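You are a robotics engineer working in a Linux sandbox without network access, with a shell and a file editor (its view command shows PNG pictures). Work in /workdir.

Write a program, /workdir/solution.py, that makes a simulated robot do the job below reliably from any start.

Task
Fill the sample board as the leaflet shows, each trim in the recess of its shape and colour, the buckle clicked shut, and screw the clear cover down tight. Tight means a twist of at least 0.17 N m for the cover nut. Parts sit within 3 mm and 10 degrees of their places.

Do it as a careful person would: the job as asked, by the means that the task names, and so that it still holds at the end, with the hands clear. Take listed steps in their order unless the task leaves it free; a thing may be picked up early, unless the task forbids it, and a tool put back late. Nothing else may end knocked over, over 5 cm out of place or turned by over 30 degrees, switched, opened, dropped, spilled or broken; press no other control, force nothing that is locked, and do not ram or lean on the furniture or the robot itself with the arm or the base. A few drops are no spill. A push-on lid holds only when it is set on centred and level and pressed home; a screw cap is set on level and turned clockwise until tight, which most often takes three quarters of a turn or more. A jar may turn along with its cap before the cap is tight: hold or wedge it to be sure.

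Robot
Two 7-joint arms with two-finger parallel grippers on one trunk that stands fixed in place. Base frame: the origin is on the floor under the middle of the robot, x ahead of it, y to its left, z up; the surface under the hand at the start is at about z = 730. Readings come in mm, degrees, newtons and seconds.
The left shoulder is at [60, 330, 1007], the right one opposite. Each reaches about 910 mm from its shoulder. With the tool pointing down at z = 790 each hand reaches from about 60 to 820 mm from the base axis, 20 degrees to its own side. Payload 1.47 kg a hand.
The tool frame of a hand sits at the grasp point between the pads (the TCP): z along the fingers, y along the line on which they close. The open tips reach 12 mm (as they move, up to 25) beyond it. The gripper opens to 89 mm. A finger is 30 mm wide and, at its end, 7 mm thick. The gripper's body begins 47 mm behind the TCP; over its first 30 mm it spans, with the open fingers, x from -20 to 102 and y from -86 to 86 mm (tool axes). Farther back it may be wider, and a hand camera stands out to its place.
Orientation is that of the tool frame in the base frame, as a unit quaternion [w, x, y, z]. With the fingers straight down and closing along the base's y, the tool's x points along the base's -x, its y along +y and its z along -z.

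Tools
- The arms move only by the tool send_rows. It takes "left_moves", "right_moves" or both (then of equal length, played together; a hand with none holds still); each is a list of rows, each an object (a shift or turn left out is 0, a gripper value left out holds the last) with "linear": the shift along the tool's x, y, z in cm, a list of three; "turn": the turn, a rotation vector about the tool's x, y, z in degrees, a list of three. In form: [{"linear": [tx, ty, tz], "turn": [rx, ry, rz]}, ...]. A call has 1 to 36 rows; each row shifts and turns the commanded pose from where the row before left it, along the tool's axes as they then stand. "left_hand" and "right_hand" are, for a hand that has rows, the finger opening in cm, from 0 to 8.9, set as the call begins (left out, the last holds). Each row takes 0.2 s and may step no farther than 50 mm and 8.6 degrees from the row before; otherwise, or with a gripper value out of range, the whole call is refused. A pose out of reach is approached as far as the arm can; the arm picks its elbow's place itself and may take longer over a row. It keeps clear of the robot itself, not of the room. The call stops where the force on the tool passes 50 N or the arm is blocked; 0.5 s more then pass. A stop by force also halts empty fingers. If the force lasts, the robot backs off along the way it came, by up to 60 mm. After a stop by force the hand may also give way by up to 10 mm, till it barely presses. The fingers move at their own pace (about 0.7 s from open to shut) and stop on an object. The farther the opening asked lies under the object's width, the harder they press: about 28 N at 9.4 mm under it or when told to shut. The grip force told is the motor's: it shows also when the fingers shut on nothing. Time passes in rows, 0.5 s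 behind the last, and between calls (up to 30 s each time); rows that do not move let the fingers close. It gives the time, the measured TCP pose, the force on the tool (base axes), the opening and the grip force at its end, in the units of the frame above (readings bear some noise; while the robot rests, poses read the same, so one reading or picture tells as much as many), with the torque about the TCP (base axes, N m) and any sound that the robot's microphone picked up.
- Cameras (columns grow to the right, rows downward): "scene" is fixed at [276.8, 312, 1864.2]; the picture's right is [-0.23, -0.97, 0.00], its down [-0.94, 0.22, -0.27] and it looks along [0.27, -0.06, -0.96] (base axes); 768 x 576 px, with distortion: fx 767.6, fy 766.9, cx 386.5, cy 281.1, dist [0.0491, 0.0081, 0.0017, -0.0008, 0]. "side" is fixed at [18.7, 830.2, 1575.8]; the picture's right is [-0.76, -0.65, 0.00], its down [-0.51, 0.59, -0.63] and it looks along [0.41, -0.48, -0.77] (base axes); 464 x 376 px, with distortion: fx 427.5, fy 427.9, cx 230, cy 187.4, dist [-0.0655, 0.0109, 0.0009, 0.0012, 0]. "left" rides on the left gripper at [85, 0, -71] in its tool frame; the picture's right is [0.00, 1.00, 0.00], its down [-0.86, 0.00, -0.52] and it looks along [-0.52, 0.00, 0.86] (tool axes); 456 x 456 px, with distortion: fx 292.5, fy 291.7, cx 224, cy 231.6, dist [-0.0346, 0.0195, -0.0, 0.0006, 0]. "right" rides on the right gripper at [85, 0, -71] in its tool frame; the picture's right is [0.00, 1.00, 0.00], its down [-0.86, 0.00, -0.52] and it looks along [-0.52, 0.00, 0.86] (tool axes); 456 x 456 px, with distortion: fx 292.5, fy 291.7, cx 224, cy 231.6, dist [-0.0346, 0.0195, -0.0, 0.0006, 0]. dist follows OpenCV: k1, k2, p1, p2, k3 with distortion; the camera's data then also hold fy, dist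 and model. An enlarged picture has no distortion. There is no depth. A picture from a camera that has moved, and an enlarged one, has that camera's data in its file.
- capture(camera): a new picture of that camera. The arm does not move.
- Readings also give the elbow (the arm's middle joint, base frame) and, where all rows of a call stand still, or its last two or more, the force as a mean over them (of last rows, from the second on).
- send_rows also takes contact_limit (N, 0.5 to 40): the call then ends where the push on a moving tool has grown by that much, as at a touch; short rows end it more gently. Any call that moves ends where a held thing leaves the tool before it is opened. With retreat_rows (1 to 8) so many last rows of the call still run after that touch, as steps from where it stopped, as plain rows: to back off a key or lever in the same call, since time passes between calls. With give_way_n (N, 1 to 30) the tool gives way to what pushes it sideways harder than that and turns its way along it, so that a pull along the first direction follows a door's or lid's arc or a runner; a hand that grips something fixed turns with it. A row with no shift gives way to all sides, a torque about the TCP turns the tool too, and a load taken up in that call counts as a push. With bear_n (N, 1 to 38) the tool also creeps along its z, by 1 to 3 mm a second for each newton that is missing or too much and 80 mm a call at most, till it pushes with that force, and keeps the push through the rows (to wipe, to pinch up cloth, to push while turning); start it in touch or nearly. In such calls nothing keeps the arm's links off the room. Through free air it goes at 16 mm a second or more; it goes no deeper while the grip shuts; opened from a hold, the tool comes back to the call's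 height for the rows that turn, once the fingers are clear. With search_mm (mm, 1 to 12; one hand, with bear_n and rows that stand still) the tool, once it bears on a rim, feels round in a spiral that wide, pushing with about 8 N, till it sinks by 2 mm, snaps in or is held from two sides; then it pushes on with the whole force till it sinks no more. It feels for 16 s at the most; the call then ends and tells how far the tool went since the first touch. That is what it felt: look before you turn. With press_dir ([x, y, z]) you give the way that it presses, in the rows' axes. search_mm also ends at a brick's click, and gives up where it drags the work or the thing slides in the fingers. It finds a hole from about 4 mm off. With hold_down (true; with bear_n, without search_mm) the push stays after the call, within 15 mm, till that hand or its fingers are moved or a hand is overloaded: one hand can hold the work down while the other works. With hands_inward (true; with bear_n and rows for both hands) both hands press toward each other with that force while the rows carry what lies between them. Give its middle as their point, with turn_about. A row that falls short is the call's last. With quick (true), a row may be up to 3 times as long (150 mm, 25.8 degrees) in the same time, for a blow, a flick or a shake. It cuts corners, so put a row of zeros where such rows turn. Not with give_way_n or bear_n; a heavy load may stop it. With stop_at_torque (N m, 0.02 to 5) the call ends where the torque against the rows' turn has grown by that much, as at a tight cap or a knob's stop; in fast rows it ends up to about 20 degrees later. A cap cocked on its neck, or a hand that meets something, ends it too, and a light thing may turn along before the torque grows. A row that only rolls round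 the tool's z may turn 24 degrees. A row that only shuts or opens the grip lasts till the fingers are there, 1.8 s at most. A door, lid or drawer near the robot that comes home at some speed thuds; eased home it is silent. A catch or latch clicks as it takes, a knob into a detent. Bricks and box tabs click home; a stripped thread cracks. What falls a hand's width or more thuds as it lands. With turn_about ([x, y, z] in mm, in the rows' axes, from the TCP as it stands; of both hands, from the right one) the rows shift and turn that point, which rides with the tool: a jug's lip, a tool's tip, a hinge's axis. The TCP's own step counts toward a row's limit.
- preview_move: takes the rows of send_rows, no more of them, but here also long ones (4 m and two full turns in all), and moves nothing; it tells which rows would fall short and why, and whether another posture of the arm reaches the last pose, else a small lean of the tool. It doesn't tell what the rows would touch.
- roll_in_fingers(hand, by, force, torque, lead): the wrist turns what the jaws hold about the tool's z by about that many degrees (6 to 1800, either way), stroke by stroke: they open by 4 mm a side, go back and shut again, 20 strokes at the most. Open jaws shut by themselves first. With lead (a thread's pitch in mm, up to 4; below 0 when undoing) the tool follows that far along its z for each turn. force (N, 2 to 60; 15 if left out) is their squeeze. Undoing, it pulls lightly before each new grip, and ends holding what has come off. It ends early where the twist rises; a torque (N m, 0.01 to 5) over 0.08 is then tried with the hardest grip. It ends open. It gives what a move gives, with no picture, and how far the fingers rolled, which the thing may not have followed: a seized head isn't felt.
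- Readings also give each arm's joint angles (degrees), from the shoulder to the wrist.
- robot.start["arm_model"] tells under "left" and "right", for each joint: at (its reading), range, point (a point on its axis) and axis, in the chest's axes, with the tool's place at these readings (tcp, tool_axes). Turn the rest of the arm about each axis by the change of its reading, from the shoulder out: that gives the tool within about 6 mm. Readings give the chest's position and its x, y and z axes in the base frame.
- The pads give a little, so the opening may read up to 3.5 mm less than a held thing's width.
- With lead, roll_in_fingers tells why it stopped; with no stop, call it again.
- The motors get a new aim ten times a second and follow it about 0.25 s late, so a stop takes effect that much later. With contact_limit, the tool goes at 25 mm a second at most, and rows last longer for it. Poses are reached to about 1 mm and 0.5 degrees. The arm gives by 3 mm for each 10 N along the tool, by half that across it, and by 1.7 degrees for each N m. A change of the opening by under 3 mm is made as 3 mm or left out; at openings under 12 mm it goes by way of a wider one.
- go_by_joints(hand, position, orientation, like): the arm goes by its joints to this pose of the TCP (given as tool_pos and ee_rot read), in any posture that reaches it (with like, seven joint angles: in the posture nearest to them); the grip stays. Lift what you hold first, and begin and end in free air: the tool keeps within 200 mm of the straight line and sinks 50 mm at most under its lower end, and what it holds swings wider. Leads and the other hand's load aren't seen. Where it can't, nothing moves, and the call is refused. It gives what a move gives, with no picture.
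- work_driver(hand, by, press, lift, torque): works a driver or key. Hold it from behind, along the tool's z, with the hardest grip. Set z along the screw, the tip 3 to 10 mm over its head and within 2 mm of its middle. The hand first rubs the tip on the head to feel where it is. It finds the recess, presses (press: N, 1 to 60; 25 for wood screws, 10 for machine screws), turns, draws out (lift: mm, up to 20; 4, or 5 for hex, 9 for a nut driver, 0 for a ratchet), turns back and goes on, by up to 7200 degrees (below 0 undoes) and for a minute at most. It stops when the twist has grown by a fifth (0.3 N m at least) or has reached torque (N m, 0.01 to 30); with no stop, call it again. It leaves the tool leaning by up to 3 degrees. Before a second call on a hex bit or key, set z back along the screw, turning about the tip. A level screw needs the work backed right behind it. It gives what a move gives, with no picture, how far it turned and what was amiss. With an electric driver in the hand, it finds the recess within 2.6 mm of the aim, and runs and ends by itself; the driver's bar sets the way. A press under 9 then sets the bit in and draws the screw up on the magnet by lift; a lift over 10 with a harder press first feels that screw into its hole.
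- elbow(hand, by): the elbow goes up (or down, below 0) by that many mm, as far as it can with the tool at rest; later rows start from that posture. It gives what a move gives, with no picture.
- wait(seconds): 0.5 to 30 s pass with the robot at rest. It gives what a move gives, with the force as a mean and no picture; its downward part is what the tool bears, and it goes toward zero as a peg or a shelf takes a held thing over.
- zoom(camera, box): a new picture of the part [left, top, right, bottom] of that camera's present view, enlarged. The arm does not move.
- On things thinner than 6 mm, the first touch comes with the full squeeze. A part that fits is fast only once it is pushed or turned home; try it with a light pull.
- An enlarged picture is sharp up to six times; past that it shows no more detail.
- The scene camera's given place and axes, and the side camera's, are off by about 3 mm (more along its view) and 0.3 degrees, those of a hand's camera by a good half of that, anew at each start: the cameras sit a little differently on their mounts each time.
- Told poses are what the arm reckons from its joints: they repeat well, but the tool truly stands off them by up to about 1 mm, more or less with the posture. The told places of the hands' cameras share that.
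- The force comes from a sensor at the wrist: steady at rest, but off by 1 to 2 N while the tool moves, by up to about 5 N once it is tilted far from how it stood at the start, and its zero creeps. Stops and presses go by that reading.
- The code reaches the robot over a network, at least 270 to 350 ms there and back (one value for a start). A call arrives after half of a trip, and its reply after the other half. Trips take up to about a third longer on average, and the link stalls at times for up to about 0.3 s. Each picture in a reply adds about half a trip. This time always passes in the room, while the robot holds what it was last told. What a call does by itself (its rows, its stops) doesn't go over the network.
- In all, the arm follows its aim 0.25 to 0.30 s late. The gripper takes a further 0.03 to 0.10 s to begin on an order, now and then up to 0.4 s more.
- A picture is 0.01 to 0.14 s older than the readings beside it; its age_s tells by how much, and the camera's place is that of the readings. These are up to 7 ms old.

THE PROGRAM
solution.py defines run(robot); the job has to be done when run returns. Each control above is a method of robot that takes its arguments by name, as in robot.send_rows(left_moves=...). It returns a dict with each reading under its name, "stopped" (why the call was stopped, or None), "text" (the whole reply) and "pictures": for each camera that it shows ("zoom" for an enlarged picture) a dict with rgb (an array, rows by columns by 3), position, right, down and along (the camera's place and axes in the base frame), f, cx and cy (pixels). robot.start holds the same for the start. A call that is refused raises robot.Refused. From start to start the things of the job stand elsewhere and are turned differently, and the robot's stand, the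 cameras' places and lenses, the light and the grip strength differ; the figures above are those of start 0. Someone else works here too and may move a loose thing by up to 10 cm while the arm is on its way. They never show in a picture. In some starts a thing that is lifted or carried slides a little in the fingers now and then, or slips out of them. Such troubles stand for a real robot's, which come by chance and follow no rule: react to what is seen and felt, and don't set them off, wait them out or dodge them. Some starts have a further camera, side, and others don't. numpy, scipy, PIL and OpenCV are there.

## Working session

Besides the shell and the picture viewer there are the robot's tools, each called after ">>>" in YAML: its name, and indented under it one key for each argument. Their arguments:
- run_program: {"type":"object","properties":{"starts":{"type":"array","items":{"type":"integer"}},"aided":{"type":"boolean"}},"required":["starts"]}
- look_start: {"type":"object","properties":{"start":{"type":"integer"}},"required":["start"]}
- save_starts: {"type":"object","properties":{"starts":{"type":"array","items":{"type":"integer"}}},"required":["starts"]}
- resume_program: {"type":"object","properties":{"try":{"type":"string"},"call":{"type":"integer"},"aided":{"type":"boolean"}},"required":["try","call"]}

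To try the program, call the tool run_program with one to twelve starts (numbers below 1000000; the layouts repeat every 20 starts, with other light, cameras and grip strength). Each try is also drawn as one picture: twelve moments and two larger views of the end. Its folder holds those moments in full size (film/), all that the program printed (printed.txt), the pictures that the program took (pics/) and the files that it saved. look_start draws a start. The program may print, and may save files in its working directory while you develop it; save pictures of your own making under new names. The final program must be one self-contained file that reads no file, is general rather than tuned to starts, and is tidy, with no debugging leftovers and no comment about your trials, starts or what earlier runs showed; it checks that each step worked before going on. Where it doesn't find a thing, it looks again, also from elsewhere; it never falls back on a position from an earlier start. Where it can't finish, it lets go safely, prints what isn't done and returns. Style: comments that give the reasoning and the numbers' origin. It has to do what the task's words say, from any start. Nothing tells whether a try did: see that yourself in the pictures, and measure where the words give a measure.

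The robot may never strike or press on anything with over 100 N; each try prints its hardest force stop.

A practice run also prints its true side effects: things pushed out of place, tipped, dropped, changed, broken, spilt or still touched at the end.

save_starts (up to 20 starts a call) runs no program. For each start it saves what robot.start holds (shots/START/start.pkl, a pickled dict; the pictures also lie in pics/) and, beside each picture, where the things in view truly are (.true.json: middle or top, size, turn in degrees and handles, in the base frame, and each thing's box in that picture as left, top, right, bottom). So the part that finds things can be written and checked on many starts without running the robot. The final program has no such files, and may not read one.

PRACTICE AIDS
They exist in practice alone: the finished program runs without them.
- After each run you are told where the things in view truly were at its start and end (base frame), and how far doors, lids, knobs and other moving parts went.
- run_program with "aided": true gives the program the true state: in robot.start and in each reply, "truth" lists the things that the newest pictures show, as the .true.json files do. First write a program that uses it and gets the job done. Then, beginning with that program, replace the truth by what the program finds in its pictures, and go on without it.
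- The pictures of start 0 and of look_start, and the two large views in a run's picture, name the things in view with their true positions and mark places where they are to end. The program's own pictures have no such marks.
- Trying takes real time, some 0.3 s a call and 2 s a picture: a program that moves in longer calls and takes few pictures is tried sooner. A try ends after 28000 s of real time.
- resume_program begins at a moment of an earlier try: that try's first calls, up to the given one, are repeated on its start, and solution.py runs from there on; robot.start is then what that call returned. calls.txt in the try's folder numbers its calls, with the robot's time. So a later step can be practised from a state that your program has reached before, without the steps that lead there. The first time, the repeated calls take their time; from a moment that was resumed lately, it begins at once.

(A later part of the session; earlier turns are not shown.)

```bash
cd /workdir && cp dev/solution_050.py solution.py; grep -v "  turn" runs/$(ls runs | tail -1)/log.txt | cut -c1-120 | tail -n +9 | head -120
```

```text
  39  1559 survey [566.39 251.76   0.  ] yaw -89.8 tilt 0.0 missing ['blue rope lock', 'green rope lock', 'yellow rope l
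  41  1575 set out left [ -9. 513. 321. 180.   0.   0.] [ 8.  6.  1. 95. -0. 78.  0.]
  51  1588 board [566.05 251.76   1.13] yaw -89.9 tilt 0.0 sup [0.95, 0.95] view 10
  91  1610 !! PRINT The 38 mm strap ring has left its recess.
  91  1610 through cover [0.77, 0.82, 0.9, 0.89, 0.87, 0.31, 0.81, 0.81, 0.93, 0.88, 0.9, 0.76, 0.91, 0.96, 0.96] 42
 102  1632 recheck lost ['38 mm strap ring'] board True
 102  1632 survey [566.39 251.77   0.  ] yaw -89.8 tilt 0.0 missing ['38 mm strap ring'] sup [0.96, 0.72, 0.9, 0.31] vie
 102  1632 !! guess 38 mm strap ring [578.71 140.81  12.  ] yaw -89.8 tilt 0.0
 104  1643 set out left [-20. 540. 320. 180.  -0.   0.] [19. 12.  1. 88. -0. 80.  0.]
 113  1658   nut [-0.62 -0.2   1.04] 35 preload -0.01 22.0 sup [0.8] view 45
 123  1675   nut [-0.74 -0.38  2.02] 35 preload 0.01 21.2 sup [0.83] view 47
 133  1693   nut [-0.71 -0.26  2.69] 35 preload 0.0 21.2 sup [0.82] view 49
 143  1711   nut [-0.62 -0.44  3.53] 35 preload 0.0 21.2 sup [0.83] view 51
 153  1728   nut [-0.85 -0.47  4.5 ] 35 preload -0.01 21.2 sup [0.87] view 53
 163  1746   nut [-0.58 -0.29  5.29] 35 preload 0.01 21.2 sup [0.84] view 55
 165  1749 weigh 6.2
 175  1767   nut [-0.52 -0.19  5.68] 35 preload 0.0 21.2 sup [0.81] view 57
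 177  1770 weigh 6.0
 187  1788   nut [-0.27 -0.01  6.64] 35 preload 0.0 21.2 sup [0.74] view 59
 189  1791 weigh 5.8
 199  1809   nut [-0.62  0.1   7.02] 35 preload 0.0 21.2 sup [0.85] view 61
 201  1812 weigh 0.3
 210  1835  take far cover nut left square polar [-20. 639.  80.  65.   0.  -0.] gap 33 21.4 21.2 27.9 N held [ 0.2  -0.
 214  1848   lower [-0.32 -0.27  1.26] 0.2 F [-1.2 -0.2  0.9]
 216  1850  aside [445.  45.   0.] yaw 53.5 tilt 0.0
 226  1866   nut [-0.43 -0.43  1.11] 35 preload -0.08 21.6 sup [0.81] view 64
 236  1884   nut [-0.53 -0.53  1.91] 35 preload 0.0 21.6 sup [0.81] view 66
 246  1902   nut [-0.45 -0.57  2.82] 35 preload 0.01 21.6 sup [0.81] view 68
 256  1919   nut [-0.49 -0.59  3.84] 35 preload -0.02 21.6 sup [0.84] view 70
 266  1937   nut [-0.4  -0.35  4.49] 35 preload -0.03 21.6 sup [0.81] view 72
 276  1954   nut [-0.42 -0.76  5.41] 35 preload 0.0 21.6 sup [0.85] view 74
 278  1958 weigh 3.3
 288  1975   nut [-0.35 -1.07  6.13] 35 preload 0.0 21.2 sup [0.82] view 76
 290  1978 weigh 5.0
 300  1996   nut [-0.8  -1.19  7.  ] 35 preload 0.0 21.2 sup [0.82] view 78
 302  2000 weigh 4.8
 312  2017   nut [-0.29 -1.46  7.  ] 35 preload 0.0 21.2 sup [0.81] view 80
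 314  2020 weigh 0.6
 323  2043  take near cover nut left square polar [  8. 414.  80.  82.   0.  -0.] gap 34 21.5 22.0 28.0 N held [-0.26 -0
 327  2052   lower [ 0.47 -0.01  1.45] -0.1 F [-1.8  0.3  0.4]
 329  2055  aside [395. 395.   0.] yaw 56.0 tilt 0.0
 340  2069 cover [566.23 251.39  42.03] yaw -89.4 tilt 0.0 rel [ 0.38 -0.16 42.03] yaw 0.4 tilt 0.0 sup [0.85, 0.85] vie
 344  2083  take cover left square polar [ -9. 512.  74.  99.   0.  -0.] gap 40 24.0 24.1 27.6 N held [ 0.32  0.   32.64
 348  2094   lower [-0.21 -0.46  0.96] 0.2 F [-1.8  0.  -1.9]
 354  2105   track [ 0.2  -0.57  0.46] 0.05 sup [0.64] view 86
 354  2105 !! NOT seated 38 mm strap ring [-0.57  1.09  1.61] yaw 4.3 tilt 5.6  sup [0.66, 0.66] view 86
 358  2113  locate 38 mm strap ring [580.17 140.74  14.28] yaw -84.7 tilt 6.3 moved [ 0.14 -0.07  0.21]  sup [0.13, 0.18
 362  2120  take 38 mm strap ring left square polar [-20. 553.  39. 295.  -0.  -0.] gap 46 34.0 33.5 27.8 N held [ 0.72 
 365  2124   track [0.25 0.1  0.62] 0.14 sup [0.75] view 90
 366  2124   hold [-0.18  0.25 -1.33] [-3.82  0.85  0.21]  sup [0.6, 0.66, 0.92] view 91
 368  2129   lower [0.09 0.62 3.5 ] -0.2 F [-2.2  0.   0.9]
 371  2134   lower [-0.29  0.18  3.71] 0.3 F [-1.7  0.   0.7]
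 374  2138   lower [0.22 0.29 3.4 ] -0.2 F [-2.1  0.2  0.7]
 377  2142   lower [-0.15  0.13  3.5 ] -0.1 F [-1.6  0.   0.5]
 380  2147   lower [ 0.44 -0.18  3.6 ] -0.1 F [-1.7  0.   0.7]
 383  2152   lower [0.06 0.67 3.81] 0.3 F [-2.   0.1  0.6]
 386  2156   lower [-0.22  0.24  3.4 ] -0.1 F [-2.1  0.   0.8]
 389  2160   lower [-0.12  0.09  3.6 ] -0.1 F [-1.8 -0.1  0.5]
 394  2168   track [ 0.25 -0.14 -0.17] 0.02 sup [0.62] view 93
 394  2168 SEATED 38 mm strap ring [ 0.23 -0.5  -0.8 ] yaw 0.6 tilt 0.7  sup [0.8, 0.8] view 93
 404  2181 board [566.95 250.8    1.12] yaw -89.7 tilt 0.0 sup [0.96, 0.97] view 95
 404  2181   check [-0.13  0.47 -0.77] yaw -1.0 tilt 1.3 0.9 True
 404  2181   check [ 0.5   0.44 -0.75] yaw 0.0 tilt 1.3 0.86 True
 404  2181   check [-0.87  0.27 -0.69] yaw 0.0 tilt 0.8 0.93 True
 404  2181   check [-1.08 -0.27 -0.6 ] yaw -0.1 tilt 0.9 0.87 True
 404  2181   check [-0.93 -0.02 -0.29] yaw 0.5 tilt 0.3 0.93 True
 404  2181   check [-0.93 -0.26  0.52] yaw 0.6 tilt 0.6 0.69 True
 404  2181   check [-0.1   0.1  -0.35] yaw -0.3 tilt 0.4 0.68 True
 404  2181   check [-0.23 -0.35 -0.75] yaw 0.5 tilt 2.1 0.74 True
 404  2181   check [-0.3   0.39 -0.8 ] yaw -0.1 tilt 0.7 0.75 True
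 404  2181   check [-0.84 -0.48 -0.89] yaw 0.3 tilt 0.9 0.79 True
 404  2181   check [ 0.02 -0.51  0.32] yaw 0.5 tilt 0.6 0.76 True
 404  2181   check [ 0.39 -0.37 -0.67] yaw 0.8 tilt 1.6 0.73 True
 404  2181   check [-0.2  -0.02 -0.81] yaw -0.0 tilt 2.0 0.83 True
 404  2181   check [-0.43  0.15 -1.26] yaw -0.0 tilt 1.2 0.87 True
 404  2181   check [-0.57  0.07 -1.17] yaw 0.0 tilt 1.4 0.83 True
 404  2181 DONE check_trims
 414  2197 cover [544.95 570.53   1.21] yaw 174.0 tilt 0.2 rel [-319.85  -20.32    0.09] yaw -96.3 tilt 0.2 sup [0.83, 0
 419  2210  take cover left square polar [ 26. 541.  33. 328.   0.   0.] gap 40 24.0 24.1 27.7 N held [-0.01  0.   32.02
 425  2217   hold [-0.02 -0.01  0.46] [-0.05 -0.61  0.1 ]  sup [] view 99
 427  2226   lower [-0.35  0.35 -0.31] 0.2 F [-1.9 -0.5 -2. ]
 439  2239 cover [567.72 251.45  41.95] yaw -89.7 tilt 0.1 rel [-0.65  0.77 40.83] yaw 0.0 tilt 0.1 sup [0.78, 0.84] vie
 439  2239 DONE lay_cover cover
 443  2250  locate far cover nut [445.27  44.61   0.76] yaw -4.2 tilt 0.0 moved [0.25 0.03 0.76]  sup [0.13, 0.19, 0.7, 
 447  2259  take far cover nut left square polar [-37. 479.  30. 137.   0.   0.] gap 33 21.4 21.2 27.9 N held [-0.08 -0.
 452  2269   hold [-0.05  0.05 -0.01] [ 0.04 -0.44  0.  ]  sup [0.8, 0.92] view 106
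 454  2275   lower [-0.25  0.07  0.26] -0.2 F [-4.6  0.7  5.1]
 456  2278 on stud [-0.31  0.27  5.63] sup [] view 106
 464  2291   nut [-0.05  0.68  6.22] 335 preload -0.01 21.2 sup [0.83] view 108
 475  2311   nut [0.02 0.06 4.79] 335 preload -0.01 21.2 sup [0.76] view 110
 486  2330   nut [0.05 0.49 4.27] 335 preload -0.01 21.2 sup [0.79] view 112
 497  2351   nut [0.03 0.43 3.5 ] 335 preload 0.01 21.2 sup [0.83] view 114
 507  2371   nut [-0.1   0.34  2.48] 335 preload 0.01 21.2 sup [0.81] view 116
 517  2390   nut [-0.12  0.19  1.69] 335 preload 0.0 21.2 sup [0.79] view 118
 527  2410   nut [0.08 0.37 0.89] 335 preload 0.0 21.2 sup [0.78] view 120
 537  2430   nut [-0.15  0.29  0.06] 335 preload -0.01 21.2 sup [0.8] view 122
 547  2444   nut [-0.02  0.42 -0.22] 335 preload -0.02 21.6 sup [0.79] view 124
 557  2463   nut [-0.04  0.28 -0.1 ] 335 preload -0.03 22.0 sup [0.81] view 126
 560  2470 DONE screw_down far cover nut
 565  2481  locate near cover nut [394.51 395.9    0.33] yaw -4.4 tilt 2.3 moved [-0.56  0.33  0.32]  sup [0.13, 0.2, 0.
 569  2490  take near cover nut left square polar [ 11. 341.  29. 134.   0.   0.] gap 34 21.5 22.0 27.7 N held [-1.02 -0
 573  2496   hold [-0.18  0.04  0.  ] [-0.16  0.26 -0.  ]  sup [0.81, 0.93] view 131
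 575  2502   lower [ 0.16 -1.05 -0.2 ] 0.1 F [-1.6 -0.4  0.5]
 577  2505 on stud [-1.46 -0.45  5.25] sup [] view 131
 585  2517   nut [-1.27 -0.59  5.85] 335 preload -0.02 21.2 sup [0.81] view 133
 596  2537   nut [-1.19 -0.55  5.09] 335 preload -0.01 21.2 sup [0.78] view 135
 607  2557   nut [-1.17 -0.5   4.15] 335 preload 0.0 21.2 sup [0.8] view 137
 618  2578   nut [-1.13 -0.49  3.54] 335 preload -0.01 21.2 sup [0.81] view 139
 628  2597   nut [-1.22 -0.56  2.66] 335 preload 0.0 21.2 sup [0.81] view 141
 638  2615   nut [-1.28 -0.42  1.86] 335 preload -0.01 21.2 sup [0.8] view 143
 648  2634   nut [-1.59 -0.59  1.19] 335 preload 0.01 21.2 sup [0.84] view 145
 658  2654   nut [-1.67 -0.59  0.06] 335 preload -0.01 21.2 sup [0.81] view 147
 668  2667   nut [-1.62 -0.64  0.17] 335 preload -0.02 21.6 sup [0.83] view 149
 678  2685   nut [-1.59 -0.92 -0.1 ] 335 preload -0.09 22.0 sup [0.79] view 151
 688  2705   nut [-1.53 -0.69 -0.03] 335 preload 0.01 22.0 sup [0.8] view 153
 698  2718   nut [-1.7  -0.83 -0.06] 335 preload 0.09 21.2 sup [0.82] view 155
 708  2735   nut [-1.53 -0.8  -0.27] 335 preload 0.07 22.0 sup [0.78] view 157
 711  2741 DONE screw_down near cover nut
 752  2764 through cover [0.77, 0.82, 0.89, 0.88, 0.87, 0.68, 0.78, 0.79, 0.92, 0.89, 0.9, 0.76, 0.9, 0.96, 0.95] 189
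 756  2791 !! widen [131.21   1.96  66.98] [-3.7  2.   8.4]
```

```bash
cd /workdir && ls && ls dev | head -100 && wc -l src/*.py && cat dev/build.sh && grep -n "weigh\|POST_TOP" src/*.py
```

```text
dev
pics
runs
shots
solution.py
src
start0
ba.npy
ba.py
build.sh
c1.py
c2.py
c3.py
c4.py
c5.py
c6.py
c7.py
c8.py
cams.pkl
col.py
core.py
d1.py
d2.py
d3.py
d4.py
d5.py
d6.py
d7.py
d8.py
d9.py
dims.py
dims2.py
e1.py
e2.py
e3.py
e4.py
e5.py
e6.py
e7.py
e_buckle.py
e_cover.py
ends.py
ev.sh
ext.py
f1.py
f2.py
f3.py
f4.py
f5.py
f6.py
f7.py
fake.py
fing.npy
fing.py
fing2.py
fing3.py
g1.py
g2.py
g3.py
g4.py
g5.py
g6.py
g7.py
g8.py
g9.py
geo.py
h0.py
h1.py
i1.py
i2.py
i3.py
j1.py
j2.py
j3.py
j4.py
j5.py
j6.py
j7.py
joined.py
jolt.py
jolt2.py
k.py
k1.py
k2.py
l2.sh
lg.sh
lib0.py
m0.png
m1.png
m1.py
m2.png
m2.py
m3.png
m3.py
m4.png
m4.py
m5.py
mk5.py
model.py
mont.py
n1.py
n2.py
n3.py
n4.py
n5.py
orthos.npy
   292 src/a_geometry.py
   204 src/b_vision.py
   380 src/c_finding.py
   409 src/d_arm.py
   521 src/e_bench.py
   269 src/f_handler.py
   442 src/g_job.py
  2517 total
#!/bin/bash
# usage: build.sh [dev harness files...]
cd /workdir; cat src/*.py "$@" > solution.py; python3 -m py_compile solution.py && wc -l solution.py; rm -rf __pycache__
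src/a_geometry.py:254:POST_TOP, COVER_THICK = 41.0, 3.0
src/a_geometry.py:257:POST = lathe((6, BOARD_TOP), (6, POST_TOP - 0.5), (5.5, POST_TOP))
src/a_geometry.py:262:              + [STUD.points + (*stud, POST_TOP) for stud in STUDS],
src/b_vision.py:195:            weights = 20 * plain / len(plain) / (slack / 2.5) ** 2
src/b_vision.py:197:            weights = weights / (1 + astray ** 2)
src/b_vision.py:198:            step = np.linalg.solve((slopes.T * weights) @ slopes + np.diag(spread ** -2.0),
src/b_vision.py:199:                                   (slopes.T * weights) @ misses - moved / spread ** 2)
src/c_finding.py:109:        weights, known = np.float32((1, 1 / 16, 1)), np.float32(list(PAINTS.values()))
src/c_finding.py:110:        nearest = (found @ (known * weights).T - known ** 2 @ weights / 2).argmax(2)
src/c_finding.py:189:    top = COVER_THICK + (POST_TOP if over_board(middle) else 0)
src/c_finding.py:280:        weighted = normals.T * agree[:, None]
src/c_finding.py:281:        places = np.linalg.solve(weighted @ normals, weighted @ room[..., None])[..., 0]
src/c_finding.py:368:    angles, darkness, weight = np.arange(360), 0, 0.05
src/c_finding.py:376:        weight = weight + facing
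src/c_finding.py:377:    darkness = darkness.reshape(2, -1).sum(0) / weight.reshape(2, -1).sum(0)
src/d_arm.py:152:            # A radian of error weighs as much as 300 mm.
src/d_arm.py:311:    def weigh(self):
src/e_bench.py:63:        self.cover = Thing("cover", COVER, "black", shift(z=POST_TOP))
src/e_bench.py:64:        self.nuts = [Thing(name, NUT, "yellow", shift(*stud, POST_TOP + COVER_THICK))
src/f_handler.py:263:        z = POST_TOP - 2 if self.bench.cover.placed else BOARD_TOP - 5
src/g_job.py:428:            free = self.over_cover(nut) > 4.5 and self.fitter.weigh() < 1
```

```bash
cd /workdir && cat src/g_job.py
```

```text
# ---------------------------------------------------------------- the job

TRIES = 12          # setbacks after which a thing is given up
TIGHT = 0.19        # N m: the 0.17 that is asked, and 0.02 for the sensor's noise
NUT_GRIP = 6 + tip_reach(NUT.width)     # the TCP over a nut's foot, with the tips on its knurl
NUT_GAP = 32        # the open jaws pass round a nut with 5 mm to spare
NUT_NEAR = 24       # and pause 1 mm from it: meeting or leaving it at speed, they jolt the board


def is_over_seat(shape, off):
    """The task allows 3 mm and 10 degrees; a third of that is kept for errors of measurement."""
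    return norm(off[:2, 3]) < 2 and abs(wrap(yaw_of(off), 180 if shape.round else 360)) < 6


def sits_home(shape, off):
    """Whether a trim is down in its recess.  On the rim, one side at least lies 3 mm too high."""
    highest = apply(off, shape.points * (1, 1, 0))[:, 2].max()
    return is_over_seat(shape, off) and highest < RECESS_DEPTH / 2 and tilt_of(off) < 6


def fit_in_recess(views, shape, seat):
    """A trim's pose in its recess or on the rim.  Glints on its bevels may mislead a first fit."""
    def fits_from(offsets, reach):
        return [refine(views, shape, shift(*offset) @ seat, freedom, reach, edges=proud_edges)
                for offset in offsets]

    freedom = (3, 3, 2, 6, 6, 0 if shape.round else 6)
    fits = fits_from([(0, 0, 0), (0, 0, 2)], 1.5)
    if best_of(fits).support < 0.65:
        fits += fits_from(arc(1, 0, 315, step=45), 1.0)
    return best_of(fits)


class Job(Handler):
    """The leaflet's steps.  Each one checks its own result and raises Setback if it is wanting."""

    def __init__(self, robot):
        super().__init__(robot)
        bench = self.bench
        self.troubles = (Setback, robot.Refused)
        # For each thing, its step and what has to be done before it.
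        self.steps = {trim: (self.seat_trim, []) for trim in bench.trims}
        self.steps[bench.plug] = self.shut_buckle, [bench.socket]
        self.steps[bench.cover] = self.lay_cover, bench.trims + [bench.plug]
        self.steps.update({nut: (self.fasten, [bench.cover]) for nut in bench.nuts})

    def next_thing(self):
        for thing, (_, before) in self.steps.items():
            if not thing.done and thing.setbacks < TRIES and all(other.done for other in before):
                return thing
        return None

    def work(self):
        upset = True        # what is known of the bench cannot be trusted
        while thing := self.next_thing():
            step, _ = self.steps[thing]
            try:
                if not self.ready:
                    self.get_ready()
                if upset or thing.pose is None:
                    self.empty_hands()
                    self.survey(thing)
                if thing.setbacks and self.bench.in_gap(thing) and not self.gap_widened:
                    self.widen_gap(thing)
                    self.survey(thing)
                step(thing)
                thing.done, upset = True, False
            except self.troubles as trouble:
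                print(f"Setback with the {thing.name}: {trouble}.")
                thing.setbacks, upset = thing.setbacks + 1, True

    def finish(self):
        for tidy_up in (self.empty_hands, self.stand_back):
            with suppress(*self.troubles):
                tidy_up()
        undone = ", ".join(thing.name for thing in self.steps if not thing.done)
        print(f"Not done: {undone}." if undone else "The board is filled and its cover is tight.")

    # ---- the trims

    def is_seated(self, trim, tool=None):
        """Look closely at a trim in its recess or on it, from over the tool that has let it go."""
        arm, bench = self.fitter, self.bench
        trim.pose = bench.board @ trim.seat
        tool, gap = (arm.over(trim.pose, 30), 60) if tool is None else (tool, None)
        views = self.two_views(arm, tool, trim.middle, 60, gap, leaving=True)
        bench.track_board(views)
        seat = bench.board @ trim.seat
        fit = fit_in_recess(views, trim.shape, seat)
        if fit.support < 0.58:      # an empty recess has under half of its trim's edges
            self.locate(arm, trim, views)
            return False
        trim.pose = cross_hole(views, fit.pose) if trim.shape is TOGGLE else fit.pose
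        trim.placed = trim.done = sits_home(trim.shape, inv(seat) @ trim.pose)
        return trim.done

    def bring_over(self, seat):
        """Hold a thing over its place and measure both from there, so that errors cancel."""
        arm = self.fitter
        self.travel(arm, shift(z=18) @ arm.bringing(self.bench.board @ seat))
        view = arm.look(apply(self.bench.board @ seat, (0, 0, RECESS_DEPTH)), 70)
        self.bench.track_board([view], arm.hold.thing.shape.at(arm.carried()))
        arm.see_hold()

    def slide_off_rim(self, trim):
        """Move a trim that hangs on the rim toward its low side; True if it then sits."""
        arm, off = self.fitter, inv(self.bench.board @ trim.seat) @ trim.pose
        if not (is_over_seat(trim.shape, off) and tilt_of(off) > 2):
            return False
        # 1.3 mm is one and a half times the recess's play.
        downhill = shift(*1.3 * trim.pose[:2, 2] / norm(trim.pose[:2, 2]))
        for grasp in Planner(self.bench, *self.arms).with_room(trim, square_grasps(trim)):
            if arm.reaches(grasp.tool):
                self.seize(arm, trim, grasp)
                arm.rise(1.2)       # the tips may bear 4 N on the board and would drag it along
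                arm.move(downhill @ arm.aim @ turn(z=wrap(yaw_of(off), 180)), pace=0.5)
                arm.release()
                return self.is_seated(trim, arm.aim)
        return False

    def seat_trim(self, trim):
        arm, bench = self.fitter, self.bench
        self.uncover()
        if apart(trim.pose, bench.board @ trim.seat) < 3 and self.is_seated(trim):
            return
        for _ in range(3):
            trim.seat = self.fetch(trim, trim.seat)
            self.bring_over(trim.seat)
            # The rim stops it 3 mm up; finger tips that hold it low stop it on the way down.
            tips = inv(arm.hold.pose)[2, 3] - tip_reach(arm.gap)
            slack = np.clip(RECESS_DEPTH - tips / 2, 1.5, 2.4)
            arm.ease_in(bench.board @ trim.seat, 0.6, slack)
            arm.release()
            if self.is_seated(trim, arm.aim) or any(self.slide_off_rim(trim) for _ in range(2)):
                return
        raise Setback("it does not go into its recess")

    def check_trims(self):
        """Later work may have disturbed a trim: look over them all, and closer where in doubt."""
        views, doubtful = self.measure_board(), []
        for trim in self.bench.trims:
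            fit = fit_in_recess(views, trim.shape, trim.pose)
            if fit.support < 0.55 or not sits_home(trim.shape, inv(trim.pose) @ fit.pose):
                doubtful.append(trim)
        for trim in doubtful:
            trim.placed = trim.done = False
            self.seat_trim(trim)
        if doubtful:
            self.measure_board()

    # ---- the buckle

    def plug_offset(self):
        """Measure how far the plug's middle stands from the socket's."""
        arm, socket, plug = self.fitter, self.bench.socket, self.bench.plug
        buckle = socket.pose @ shift(15, 0, 5)
        tool = arm.over(buckle, 25, arm.wrist)
        views = self.two_views(arm, tool, buckle[:3, 3], 60, gap=70, leaving=True)
        self.bench.track_board(views)
        found = fit_in_recess(views, SOCKET, socket.pose)
        views = [view.without([apply(found.pose, SOCKET.points)], 0.3) for view in views]
        guesses = (found.pose @ shift(out) @ PLUG_HOME for out in range(0, 32, 2))
        fit = best_of(refine(views, PLUG, guess, (3, 1, 0.3, 0, 0, 3), 1.5, found.pose[:3, :3])
                      for guess in guesses)
        if min(found.support, fit.support) < 0.5:
            plug.lose()
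        plug.pose = fit.pose
        return (inv(found.pose) @ fit.pose)[0, 3]

    def start_plug(self, plug):
        """Lay the plug before the mouth, where the board sets its height, and slide it in."""
        arm, bench = self.fitter, self.bench
        before = bench.socket.seat @ shift(SOCKET_HALF + PLUG_HALF + 3, 0, RECESS_DEPTH)
        self.fetch(plug, before)
        self.bring_over(before)
        arm.lower(bench.board @ before, above=12)
        arm.release()
        # The edges of the half-shut fingers come down 4 mm behind its head and push it
        # until the prongs start to bend, 2.5 mm from home.
        behind = bench.board @ before @ shift(PLUG_HALF + FINGER_HALF + 4, 0, 2.5 + tip_reach(14))
        tool, way = self.squarely(behind, (0, 180)), 4 + apart(before, plug.seat) - 2.5
        self.travel(arm, shift(z=12) @ tool, 14)
        if not arm.move(tool, pace=4, contact_limit=4):
            raise Setback("the fingers met something behind the plug")
        arm.move(shift(*-way * behind[:3, 0]) @ tool, pace=3, contact_limit=3)
        plug.pose, plug.placed = bench.board @ plug.seat, True

    def shut_buckle(self, plug):
        """A push would slide the light board away, so the jaws squeeze the buckle end to end."""
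        def spanning(gap):
            """The finger at the socket's tail stays in place as the gap shrinks."""
            tool = socket.pose @ shift(gap / 2 - SOCKET_HALF, 0, RECESS_DEPTH + 2 + tip_reach(gap))
            return self.squarely(tool, (90, -90))

        arm, socket = self.fitter, self.bench.socket
        if not plug.placed:
            self.start_plug(plug)
        length = self.plug_offset() + SOCKET_HALF + PLUG_HALF
        shut = PLUG_HOME[0, 3] + SOCKET_HALF + PLUG_HALF
        if length > WIDE_OPEN - 6:
            plug.placed = False
            raise Setback("it did not enter the socket")
        self.travel(arm, shift(z=20) @ spanning(length), length + 8)
        if not arm.move(spanning(length), pace=3, contact_limit=5):
            raise Setback("the fingers met something beside the buckle")
        arm.sounds = ""
        for gap in np.arange(length, shut, -3):     # the gripper's smallest step
            arm.move(spanning(gap), gap=gap)
        arm.move(spanning(shut), gap=shut - SQUEEZE)
        arm.send([arm.aim] * 3)
        arm.grip(length + 8)
        # Unless they catch, the prongs push the plug out again by 1 to 2.5 mm.
        if self.plug_offset() > PLUG_HOME[0, 3] + (1.0 if "snap" in arm.sounds else 0.35):
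            raise Setback("the buckle did not click")
        self.is_seated(socket)      # if the squeeze has lifted it, its own step comes up again

    # ---- the cover

    def measure_cover(self):
        cover = self.bench.cover
        views = list(self.wide_views(cover.pose, 160))
        fit = plainer(*(refine_around(views, COVER, cover.pose, 10, freedom, 3.0)
                        for freedom in ((9, 9, 9, 0, 0, 5), ANY_WAY)))
        if fit.support < 0.5:
            cover.lose()
        cover.pose = fit.pose

    def carry_cover(self, goal):
        """Bring the cover 20 mm over a pose or its half turn, which looks the same; gives which."""
        def swing(way):
            first, last = (arm.linkage.polar(pose @ grasp) for pose in way)
            heading, _, _, roll = (last - first)[:4]
            return abs(heading + roll)

        arm, cover, width = self.fitter, self.bench.cover, KNOB.width
        self.measure_cover()
        # With the hand along the cover, its camera sees both long sides of the frame.
        grasp = shift(z=KNOB.free + tip_reach(width)) @ DOWN
        ways = [(cover.pose @ turn(z=first), goal @ turn(z=last))
                for first, last in itertools.product((0, 180), repeat=2)]
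        ways = [way for way in ways if all(arm.reaches(pose @ grasp) for pose in way)]
        if not ways:
            raise Setback("the hand cannot get at the cover's knob")
        cover.pose, goal = min(ways, key=swing)
        self.take(arm, cover, Grasp(cover.pose @ grasp, width, width + 16, "square"))
        self.travel(arm, shift(z=20) @ arm.bringing(goal))
        return goal

    def uncover(self):
        """The cover goes back to where it came from while there is work under it."""
        bench, arm = self.bench, self.fitter
        for nut in bench.nuts:
            if nut.placed:
                self.unscrew(nut)
        if bench.cover_came_from is not None and bench.covered():
            arm.lower(self.carry_cover(bench.cover_came_from))
            arm.release()

    def level_cover(self, seat):
        """Hold the cover level over its seat, even if it turns in the fingers; gives its goal."""
        arm, board = self.fitter, self.bench.board
        for _ in range(4):
            before = arm.hold.pose
            fit = refine([arm.see_hold()], BOARD, board, (3, 3, 0.3, 0, 0, 1))
            goal = (fit.pose if fit.support > 0.6 else board) @ seat
            if norm(rotation_of(inv(before) @ arm.hold.pose)) < 2:      # 5 mm at its ends
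                return goal
            self.travel(arm, shift(z=20) @ arm.bringing(goal))
        raise Setback("it keeps turning in the fingers")

    def lay_cover(self, cover):
        arm, bench = self.fitter, self.bench
        if not bench.covered():
            bench.cover_came_from = cover.pose
        self.check_trims()
        seat = inv(bench.board) @ self.carry_cover(bench.board @ cover.seat)
        # The studs' chamfers catch the holes from 1.9 mm off, which a turn of 0.65 degrees uses up.
        nudges = [turn(z=spin) for spin in (0, 0.5, -0.5, 0, 1, -1)]
        nudges += [shift(*aside) for aside in arc(1.5, 0, 270, step=90)]
        for nudge in nudges:
            goal = self.level_cover(seat)
            if arm.lower(goal @ nudge, above=STUD.height + 3) < 3:
                break
            arm.move(shift(z=20) @ arm.bringing(goal), pace=8)
        else:
            raise Setback("its holes do not find the studs")
        arm.release()
        self.measure_cover()
        # Hung on one stud, its middle would lie 6 mm too high and it would tilt by 2 degrees.
        off = inv(goal) @ cover.pose
        if norm(off[:2, 3]) > 4 or off[2, 3] > 3.5 or tilt_of(off) > 1.2:
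            raise Setback("it does not lie on the posts")
        cover.placed = True

    def look_through_cover(self):
        """Work on the nuts may shake a trim out of its recess; its step then comes up again."""
        bench, knob = self.bench, KNOB.at(self.bench.cover.seat)
        pictures = {trim: [] for trim in bench.trims}
        for board in map(bench.board_in, self.wide_views(bench.board, 230)):
            for trim, views in pictures.items():
                view = self.fitter.look(trim.middle, trim.shape.radius + 15)
                view.pose = inv(board) @ view.pose
                views.append(view.without(knob, 4).unveiled())
        for trim, views in pictures.items():
            # Kept within the recess's play, a fit finds a third of the edges of a trim on the rim.
            play = (0.5, 0.5, 0.2, 0, 0, 0 if trim.shape.round else 1)
            guesses = (shift(*aside) @ trim.seat for aside in [(0, 0), *arc(0.7, 0, 270, step=90)])
            fit = best_of(refine(views, trim.shape, guess, play, 1.0, edges=proud_edges)
                          for guess in guesses)
            if fit.support < 0.5:
                print(f"The {trim.name} has left its recess.")
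                trim.placed = trim.done = False
                trim.setbacks += TRIES // 3     # the cover comes off for it twice at the most

    # ---- the nuts

    def set_on_stud(self, nut):
        arm, bench = self.fitter, self.bench
        seat = self.fetch(nut, nut.seat)
        stud = bench.board @ seat @ shift(z=-COVER_THICK)
        self.travel(arm, arm.bringing(stud @ shift(z=STUD.height + 22)))    # the stud still shows
        view = arm.look(apply(stud, STUD.middle), 20)
        fit = refine_around([view], STUD, stud, 4, (3, 3, 0.3, 0, 0, 0), 1.0)
        if fit.support < 0.45:
            raise Setback("its stud is not where it was")
        arm.see_hold()
        if not arm.ease_in(fit.pose @ shift(z=THREAD_START), step=1.0, slack=3, above=8, push=6):
            raise Setback("it does not go over its stud")
        arm.rise(-3, pace=1, contact_limit=6)
        arm.release()
        nut.placed = True

    def free_rolls(self, nut):
        """The longest range of the wrist's roll over a nut in which the hand meets nothing."""
        def is_free(roll):
            hand = apply(self.fitter.over(nut.pose, NUT_GRIP, roll), hand_points(NUT_GAP))
            return self.bench.headroom(heights, hand) > 0

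        heights, rolls = widen(self.bench.heights(nut), 5), range(335, 34, -10)
        ranges = [list(group) for free, group in itertools.groupby(rolls, is_free) if free]
        if max(map(len, ranges), default=0) < 9:    # tightening takes strokes of 80 degrees
            raise Setback(f"there is no room to turn the {nut.name}")
        return max(ranges, key=len)

    def reach_round(self, nut):
        """Bring the open jaws round a nut on its stud; gives a stroke's first and last roll."""
        arm = self.fitter
        first, *_, last = self.free_rolls(nut)
        around = arm.over(nut.pose, NUT_GRIP, np.clip(arm.wrist, last, first))
        if apart(arm.aim, around) > 10 or abs(wrap(yaw_of(arm.aim) - yaw_of(around))) > 10:
            self.travel(arm, shift(z=20) @ around, NUT_GAP)
        if not arm.move(around, pace=4, gap=NUT_GAP, contact_limit=5):
            raise Setback(f"the fingers met something beside the {nut.name}")
        return first, last

    def grip_nut(self, nut, first, last):
        """Wind the open hand back to a stroke's first roll, measure the nut and grip its axis.

        Gives the twist that the mere grip puts on it.
        """
        arm, views = self.fitter, []
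        for stop in (first + 70 * np.sign(last - first), first):
            arm.roll(arm.wrist - stop)
            views.append(arm.look(nut.middle, 22))
        guesses = (shift(*nut.pose[:3, 3] + (0, 0, z)) for z in (0, -2, 2, 4))
        fit = best_of(refine(views, NUT, guess, (3, 3, 3, 0, 0, 0)) for guess in guesses)
        if fit.support < 0.5:
            nut.lose()
        nut.pose = fit.pose
        arm.move(arm.over(nut.pose, NUT_GRIP, first))
        at_rest = arm.moment[2]
        arm.grip(NUT_NEAR)
        arm.grip(NUT.width - SQUEEZE)
        return arm.moment[2] - at_rest

    def turn_nut(self, angle, pace, torque):
        """Turn the gripped nut and let go; True if the twist rose by that torque on the way."""
        arm = self.fitter
        stopped = not arm.roll(angle, pace, stop_at_torque=float(torque))
        resisted = stopped and "torque" in arm.stopped
        arm.grip(NUT_NEAR)
        arm.grip(NUT_GAP)
        return resisted

    def over_cover(self, nut):
        """How high a nut stands over the cover."""
        return (nut.pose - self.bench.board @ nut.seat)[2, 3]

    def screw_down(self, nut):
        first, last = self.reach_round(nut)
        # From the thread's start it is six turns down to the cover; ten are allowed for.
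        for _ in range(10 * 360 // (first - last)):
            self.grip_nut(nut, first, last)
            if self.over_cover(nut) > 4:
                self.fitter.rise(-1.2)      # the arm's give makes this 4 N, for the thread to take
            # Running free, it takes under 0.04 N m.
            if not self.turn_nut(first - last, 20, 0.08):
                continue
            if self.over_cover(nut) > 2.5:
                print(f"The {nut.name} binds too early; turning it back.")
                self.grip_nut(nut, last, first)
                self.turn_nut(last + 70 - first, 20, 0.3)
                continue
            # The pads slip on the knurl near 0.26 N m, which keeps the thread from harm.
            self.grip_nut(nut, first, last)
            self.turn_nut(80, 4, 0.3)
            # A fresh grip and a slow turn then prove that it bears the twist that is asked.
            preload = self.grip_nut(nut, first, last)
            if self.turn_nut(60, 2, max(TIGHT - preload, 0.05)):
                return
        raise Setback("it does not come tight")

    def fasten(self, nut):
        if not nut.placed:
            self.set_on_stud(nut)
        self.screw_down(nut)
        if all(other.done for other in self.bench.nuts if other is not nut):
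            self.look_through_cover()

    def unscrew(self, nut):
        """Turn a nut back until a light pull no longer lifts the board, and put it aside."""
        first, last = self.reach_round(nut)
        nut.done = False
        for _ in range(10 * 360 // (first - last)):
            self.grip_nut(nut, last, first)
            free = self.over_cover(nut) > 4.5 and self.fitter.weigh() < 1
            self.turn_nut(last - first, 20, 0.5)
            if free and (carry := next(Planner(self.bench, *self.arms).aside(nut), None)):
                self.take(carry.arm, nut, carry.grasp)
                self.put_aside(carry.arm, carry.goal)
                return
        raise Setback(f"the {nut.name} does not come off")


def run(robot):
    job = Job(robot)
    try:
        job.work()
    finally:
        job.finish()
```

```bash
cd /workdir && cat src/f_handler.py
```

```text
# ---------------------------------------------------------------- handling

class Handler:
    """Looks for things, takes them up and puts them down.

    A moving wrist's force reads up to 2 N off, so a touch is taken for one from 3 N on.
    """

    def __init__(self, robot):
        self.arms = [Arm(robot, side) for side in ("left", "right")]
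        self.cameras = [Camera(robot, name) for name in ("scene", "side")
                        if name in robot.start["pictures"]]
        self.bench = Bench()
        self.ready = self.gap_widened = False

    @property
    def fitter(self):
        """The arm nearer to the board."""
        return self.arms[0]

    # ---- moving about

    def stand_back(self, but=None):
        for arm in self.arms:
            if arm is not but and apart(arm.aim, arm.rest) > 10:
                try:
                    self.pass_over(arm, arm.rest)
                finally:
                    if arm.pose[2, 3] > 200:    # going by joints needs free air
                        arm.unfold(arm.rest)

    def travel(self, arm, goal, gap=None):
        """Go to a pose while the other arm rests.  A wound-up arm goes by way of its own rest."""
        unwind = arm.wound_up() and not arm.hold and apart(arm.aim, goal) > 150
        self.stand_back(but=None if unwind else arm)
        if apart(arm.aim, arm.rest) < 10:
            with suppress(arm.robot.Refused):
                arm.set_out(goal)
        self.pass_over(arm, goal, gap, low=bool(arm.hold) and arm.hold.thing in self.bench.parts)
        arm.raise_elbow()

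    def pass_over(self, arm, goal, gap=None, low=False):
        """Go to a pose over all that is in the way."""
        passage = Passage(self.bench, arm, gap or arm.gap)
        route = passage.low_route(goal) if low else passage.high_route(goal)
        if gap is not None and route[0][2, 3] > arm.aim[2, 3] + 8:
            arm.move(route.pop(0))      # the fingers must not move while they are down among things
        # What slips at speed is flung, and a round thing then rolls far.
        pace = 40 if arm.hold is None else 12 if arm.hold.thing.shape.round else 23
        if not arm.move(*route, goal, pace=pace, gap=gap) or norm((goal - arm.pose)[:3, 3]) > 6:
            arm.feel_hold()
            raise Setback(f"the {arm.side} hand did not get where it should")

    def hover(self, arm, tool):
        """A pose 45 mm back along the fingers, or higher where things stand in the way."""
        pose, heights = tool @ shift(z=-45), widen(self.bench.heights(), 10)
        room = self.bench.headroom(heights, apply(pose, hand_points(round(arm.gap))))
        return shift(z=max(8 - room, 0)) @ pose

    def squarely(self, pose, yaws):
        """The hand straight down at a pose, at the one of two yaws that is easiest on the wrist."""
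        return min((pose @ turn(z=yaw) @ DOWN for yaw in yaws),
                   key=lambda tool: abs(self.fitter.linkage.polar(tool)[3] - 180))

    # ---- looking

    def get_ready(self):
        """Find how the cameras sit on their mounts, and which arm has the board at hand."""
        bench, scene = self.bench, self.cameras[0]
        for arm in self.arms:
            plain = arm.calibrate() > 0.85
            arm.unfold(arm.folded)
            if not plain:
                arm.calibrate()     # now against another background
        self.survey()
        self.arms.sort(key=lambda arm: norm(bench.board[:2, 3] - arm.linkage.shoulder))
        # The board, measured by the hand, shows how far the scene camera's told pose is off.
        view = scene.look(bench.board[:3, 3], 200)
        guesses = (shift(*aside) @ bench.board for aside in box((0, -6, 6), (0, -6, 6), (0,)))
        as_told = best_of(refine([view], BOARD, pose, (9, 9, 4, 0, 0, 3), 4.0) for pose in guesses)
        self.fitter.true_up(self.measure_board(), bench.board)
        if as_told.support > 0.5:
            scene.error = scene.error @ inv(view.pose) @ bench.board @ inv(as_told.pose) @ view.pose
        for thing in bench.known():
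            thing.forget()
        self.ready = True

    def overviews(self):
        """Pictures of the table: from the fixed cameras, then from each hand as it sweeps round."""
        for camera in self.cameras:
            yield camera.overview(3)
        for arm in self.arms:
            inward = -np.sign(arm.linkage.shoulder[1])
            for heading, distance in ((-20, 400), (15, 330), (50, 400), (35, 580), (5, 560)):
                station = arm.linkage.from_polar(inward * heading, distance, 230, 180)
                self.travel(arm, station, WIDE_OPEN)
                yield arm.look()

    def survey(self, wanted=None):
        """See what has moved, and go on looking until the board and a wanted thing are found.

        After two vain looks for it, and after every three more, it may be hidden from the fixed
        cameras: all pictures are then taken before any guess is followed.
        """
        bench, guess = self.bench, None
        thorough = wanted and len(wanted.not_at) % 3 == 2
        self.stand_back()
        for count, view in enumerate(self.overviews()):
            if count == 0:
                bench.recheck(view)
            bench.survey(view)
            if not bench.is_laid_out():
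                continue
            found = wanted is None or wanted.pose is not None
            if not found and guess is None and wanted is not bench.cover:
                guess = bench.guess_place(view, wanted)
            if not thorough and (found or guess is not None):
                break
        if not bench.is_laid_out():
            raise Setback("the board or the rack is nowhere to be seen")
        if not found:
            wanted.pose = guess
            if guess is None:
                wanted.not_at.clear()
                raise Setback(f"the {wanted.name} is nowhere to be seen")

    def two_views(self, arm, tool, point, radius, gap=None, leaving=False):
        """Pictures of a place from two rolls of the wrist, 70 degrees apart, which give depth."""
        aside = tool @ turn(z=70 if arm.linkage.polar(tool)[3] > 180 else -70)
        views = []
        for pose in (tool, aside) if leaving else (aside, tool):
            self.travel(arm, self.hover(arm, pose), gap)
            views.append(arm.look(point, radius))
        return views

    def wide_views(self, pose, height):
        """Pictures of a large thing from two opposite sides, in which the camera's tilt cancels."""
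        arm = self.fitter
        for roll in (270, 90) if arm.wrist > 180 else (90, 270):
            self.travel(arm, arm.over(pose, height, roll), WIDE_OPEN)
            yield arm.look()

    def measure_board(self):
        """Measure the whole board with the fitter's camera; gives the pictures."""
        views = list(self.wide_views(self.bench.board, 190))
        self.bench.move_board(between(*map(self.bench.board_in, views), 0.5))
        return views

    def locate(self, arm, thing, views):
        """Find a thing's exact pose near where it should lie; in doubt, look from behind too."""
        def search(views):
            views = [view.without(others) for view in views]
            for view in views:
                view.slabs = [(hull(solid), solid[:, 2].max()) for solid in bench.slabs()]
            return find_nearby(views, shape, thing.colour, thing.pose)

        bench, shape = self.bench, thing.shape
        others = [solid for other in bench.known(thing) for solid in other.solids
                  if other.top > thing.middle[2] and other in bench.parts]
        fit = search(views)
        behind = arm.over(thing.pose, 30, np.clip((arm.wrist + 180) % 360, 20, 340))
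        if fit.support < 0.62 and arm.reaches(behind):
            views = views + self.two_views(arm, behind, thing.middle, shape.radius + 35, 70)
            fit = best_of([fit, search(views)])
        # The picture on a recess's floor may pass for a thing, but only for one sunk in the board.
        lowest = BOARD_TOP - RECESS_DEPTH if bench.over_board(fit.pose[:3, 3], shape.radius) else 0
        if fit.support < 0.52 or apply(fit.pose, shape.points)[:, 2].min() < lowest - 3:
            thing.lose()
        thing.pose = fit.pose
        bench.guess_clutter([thing.points])
        if shape is TOGGLE and not overturned(thing):
            thing.pose = cross_hole(views, thing.pose)

    # ---- taking and putting down

    def seize(self, arm, thing, grasp):
        """Come down round a thing, see that it is still there, and shut the jaws."""
        shape = KNOB if thing.shape is COVER else thing.shape
        height = np.ptp(apply(thing.pose, shape.points)[:, 2])
        self.travel(arm, shift(z=height + 8) @ grasp.tool, grasp.gap)
        arm.move(grasp.tool, pace=4, contact_limit=4)
        if arm.pose[2, 3] > grasp.tool[2, 3] + 2.5:
            raise Setback(f"the fingers met something beside the {thing.name}")
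        view = arm.look(apply(thing.pose, shape.middle), shape.radius + 6)
        freedom = (3, 3, 0.2, 0, 0, 0 if shape.round else 3)
        fit = refine_around([view], shape, thing.pose, 2, freedom, 1.0)
        if fit.support < 0.35:      # between the fingers it lies in deep shade
            thing.lose()
        arm.grip(0)
        arm.hold = Hold(thing, squared(shape, inv(arm.pose) @ fit.pose), grasp.width)

    def take(self, arm, thing, grasp):
        self.seize(arm, thing, grasp)
        thing.placed = thing.done = False
        thing.not_at.clear()
        arm.rise(15, pace=5)
        arm.feel_hold()

    def put_aside(self, arm, goal):
        thing = arm.hold.thing
        self.travel(arm, shift(z=15) @ arm.bringing(goal))
        arm.lower(goal)
        arm.release()
        arm.rise(30)
        # It settles into its nearest rest; it is measured again before it is taken.
        rest = 90 * round(tilt_of(goal) / 90) if thing.shape.round else 0
        yaw = bearing(goal[:3, 2]) if rest else yaw_of(goal)
        thing.pose = thing.shape.resting(*thing.middle[:2], 0, yaw, rest)

    def fetch(self, thing, seat):
        """Get a thing into the fitter's hand, held so that it can go to a place on the board.

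        Gives that place, turned half round if this suits the wrist better and looks the same.
        """
        bench, planner = self.bench, Planner(self.bench, *self.arms)
        measured, seen_closely = None, False
        for _ in range(20):
            arm, part, grasp, goal = planner.next_carry(thing, bench.board @ seat, seen_closely)
            part.failed.append(grasp.tool)      # stays on the list if a setback comes between
            if measured != (arm, part):         # a hand grasps only what its own camera measured
                radius = part.shape.radius + 20
                views = self.two_views(arm, grasp.tool, part.middle, radius, grasp.gap)
                self.locate(arm, part, views)
                part.failed.pop()
                measured, seen_closely = (arm, part), seen_closely or part is thing
                continue
            if goal is None:
                part.failed.clear()
                part.lose("is where no hand can get at it")
            self.take(arm, part, grasp)
            part.failed.clear()
            if bench.over_board(goal[:3, 3]):
                return inv(bench.board) @ goal
            self.put_aside(arm, goal)
            measured = None
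        raise Setback(f"the {thing.name} could not be got ready")

    def empty_hands(self):
        """Put down what a hand holds: the cover where it came from, a part on the bare table."""
        for arm in self.arms:
            if arm.hold is None:
                continue
            thing = arm.hold.thing
            if arm.gap > 1.5:       # otherwise the jaws have shut on nothing
                pose, spots = thing.pose, list(filter(arm.has_handy, self.bench.free_spots(thing)))
                if spots and thing.shape is not COVER:
                    pose = shift(*spots[0] - thing.middle[:2], -thing.floor) @ pose
                with suppress(Setback):
                    self.pass_over(arm, shift(z=20) @ arm.bringing(pose))
                    arm.rise(-25, pace=2, contact_limit=3)
                arm.grip(arm.gap + RELEASE)
            thing.pose, arm.hold = arm.carried(), None
            thing.forget()

    def widen_gap(self, thing):
        """Push the board 25 mm from the rack, with shut fingers beside a thing between the two."""
        arm, board = self.fitter, self.bench.board
        y = apply(inv(board), thing.middle)[1]
        y = -np.sign(y) * max(thing.shape.radius + 25 - abs(y), 0)
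        # A cover on the studs keeps the fingers off the board, so they push on its edge instead.
        z = POST_TOP - 2 if self.bench.cover.placed else BOARD_TOP - 5
        tool = self.squarely(board @ shift(BOARD_HALF[0] + 10, y, z + tip_reach(0)), (90, -90))
        self.travel(arm, self.hover(arm, tool), 0)
        self.gap_widened = True     # once only: the board has to stay within 50 mm of its place
        if arm.move(tool, pace=3, contact_limit=3):
            arm.move(shift(*-27 * board[:3, 0]) @ tool, pace=3, contact_limit=12)
            arm.move(shift(*3 * board[:3, 0]) @ arm.aim)
```

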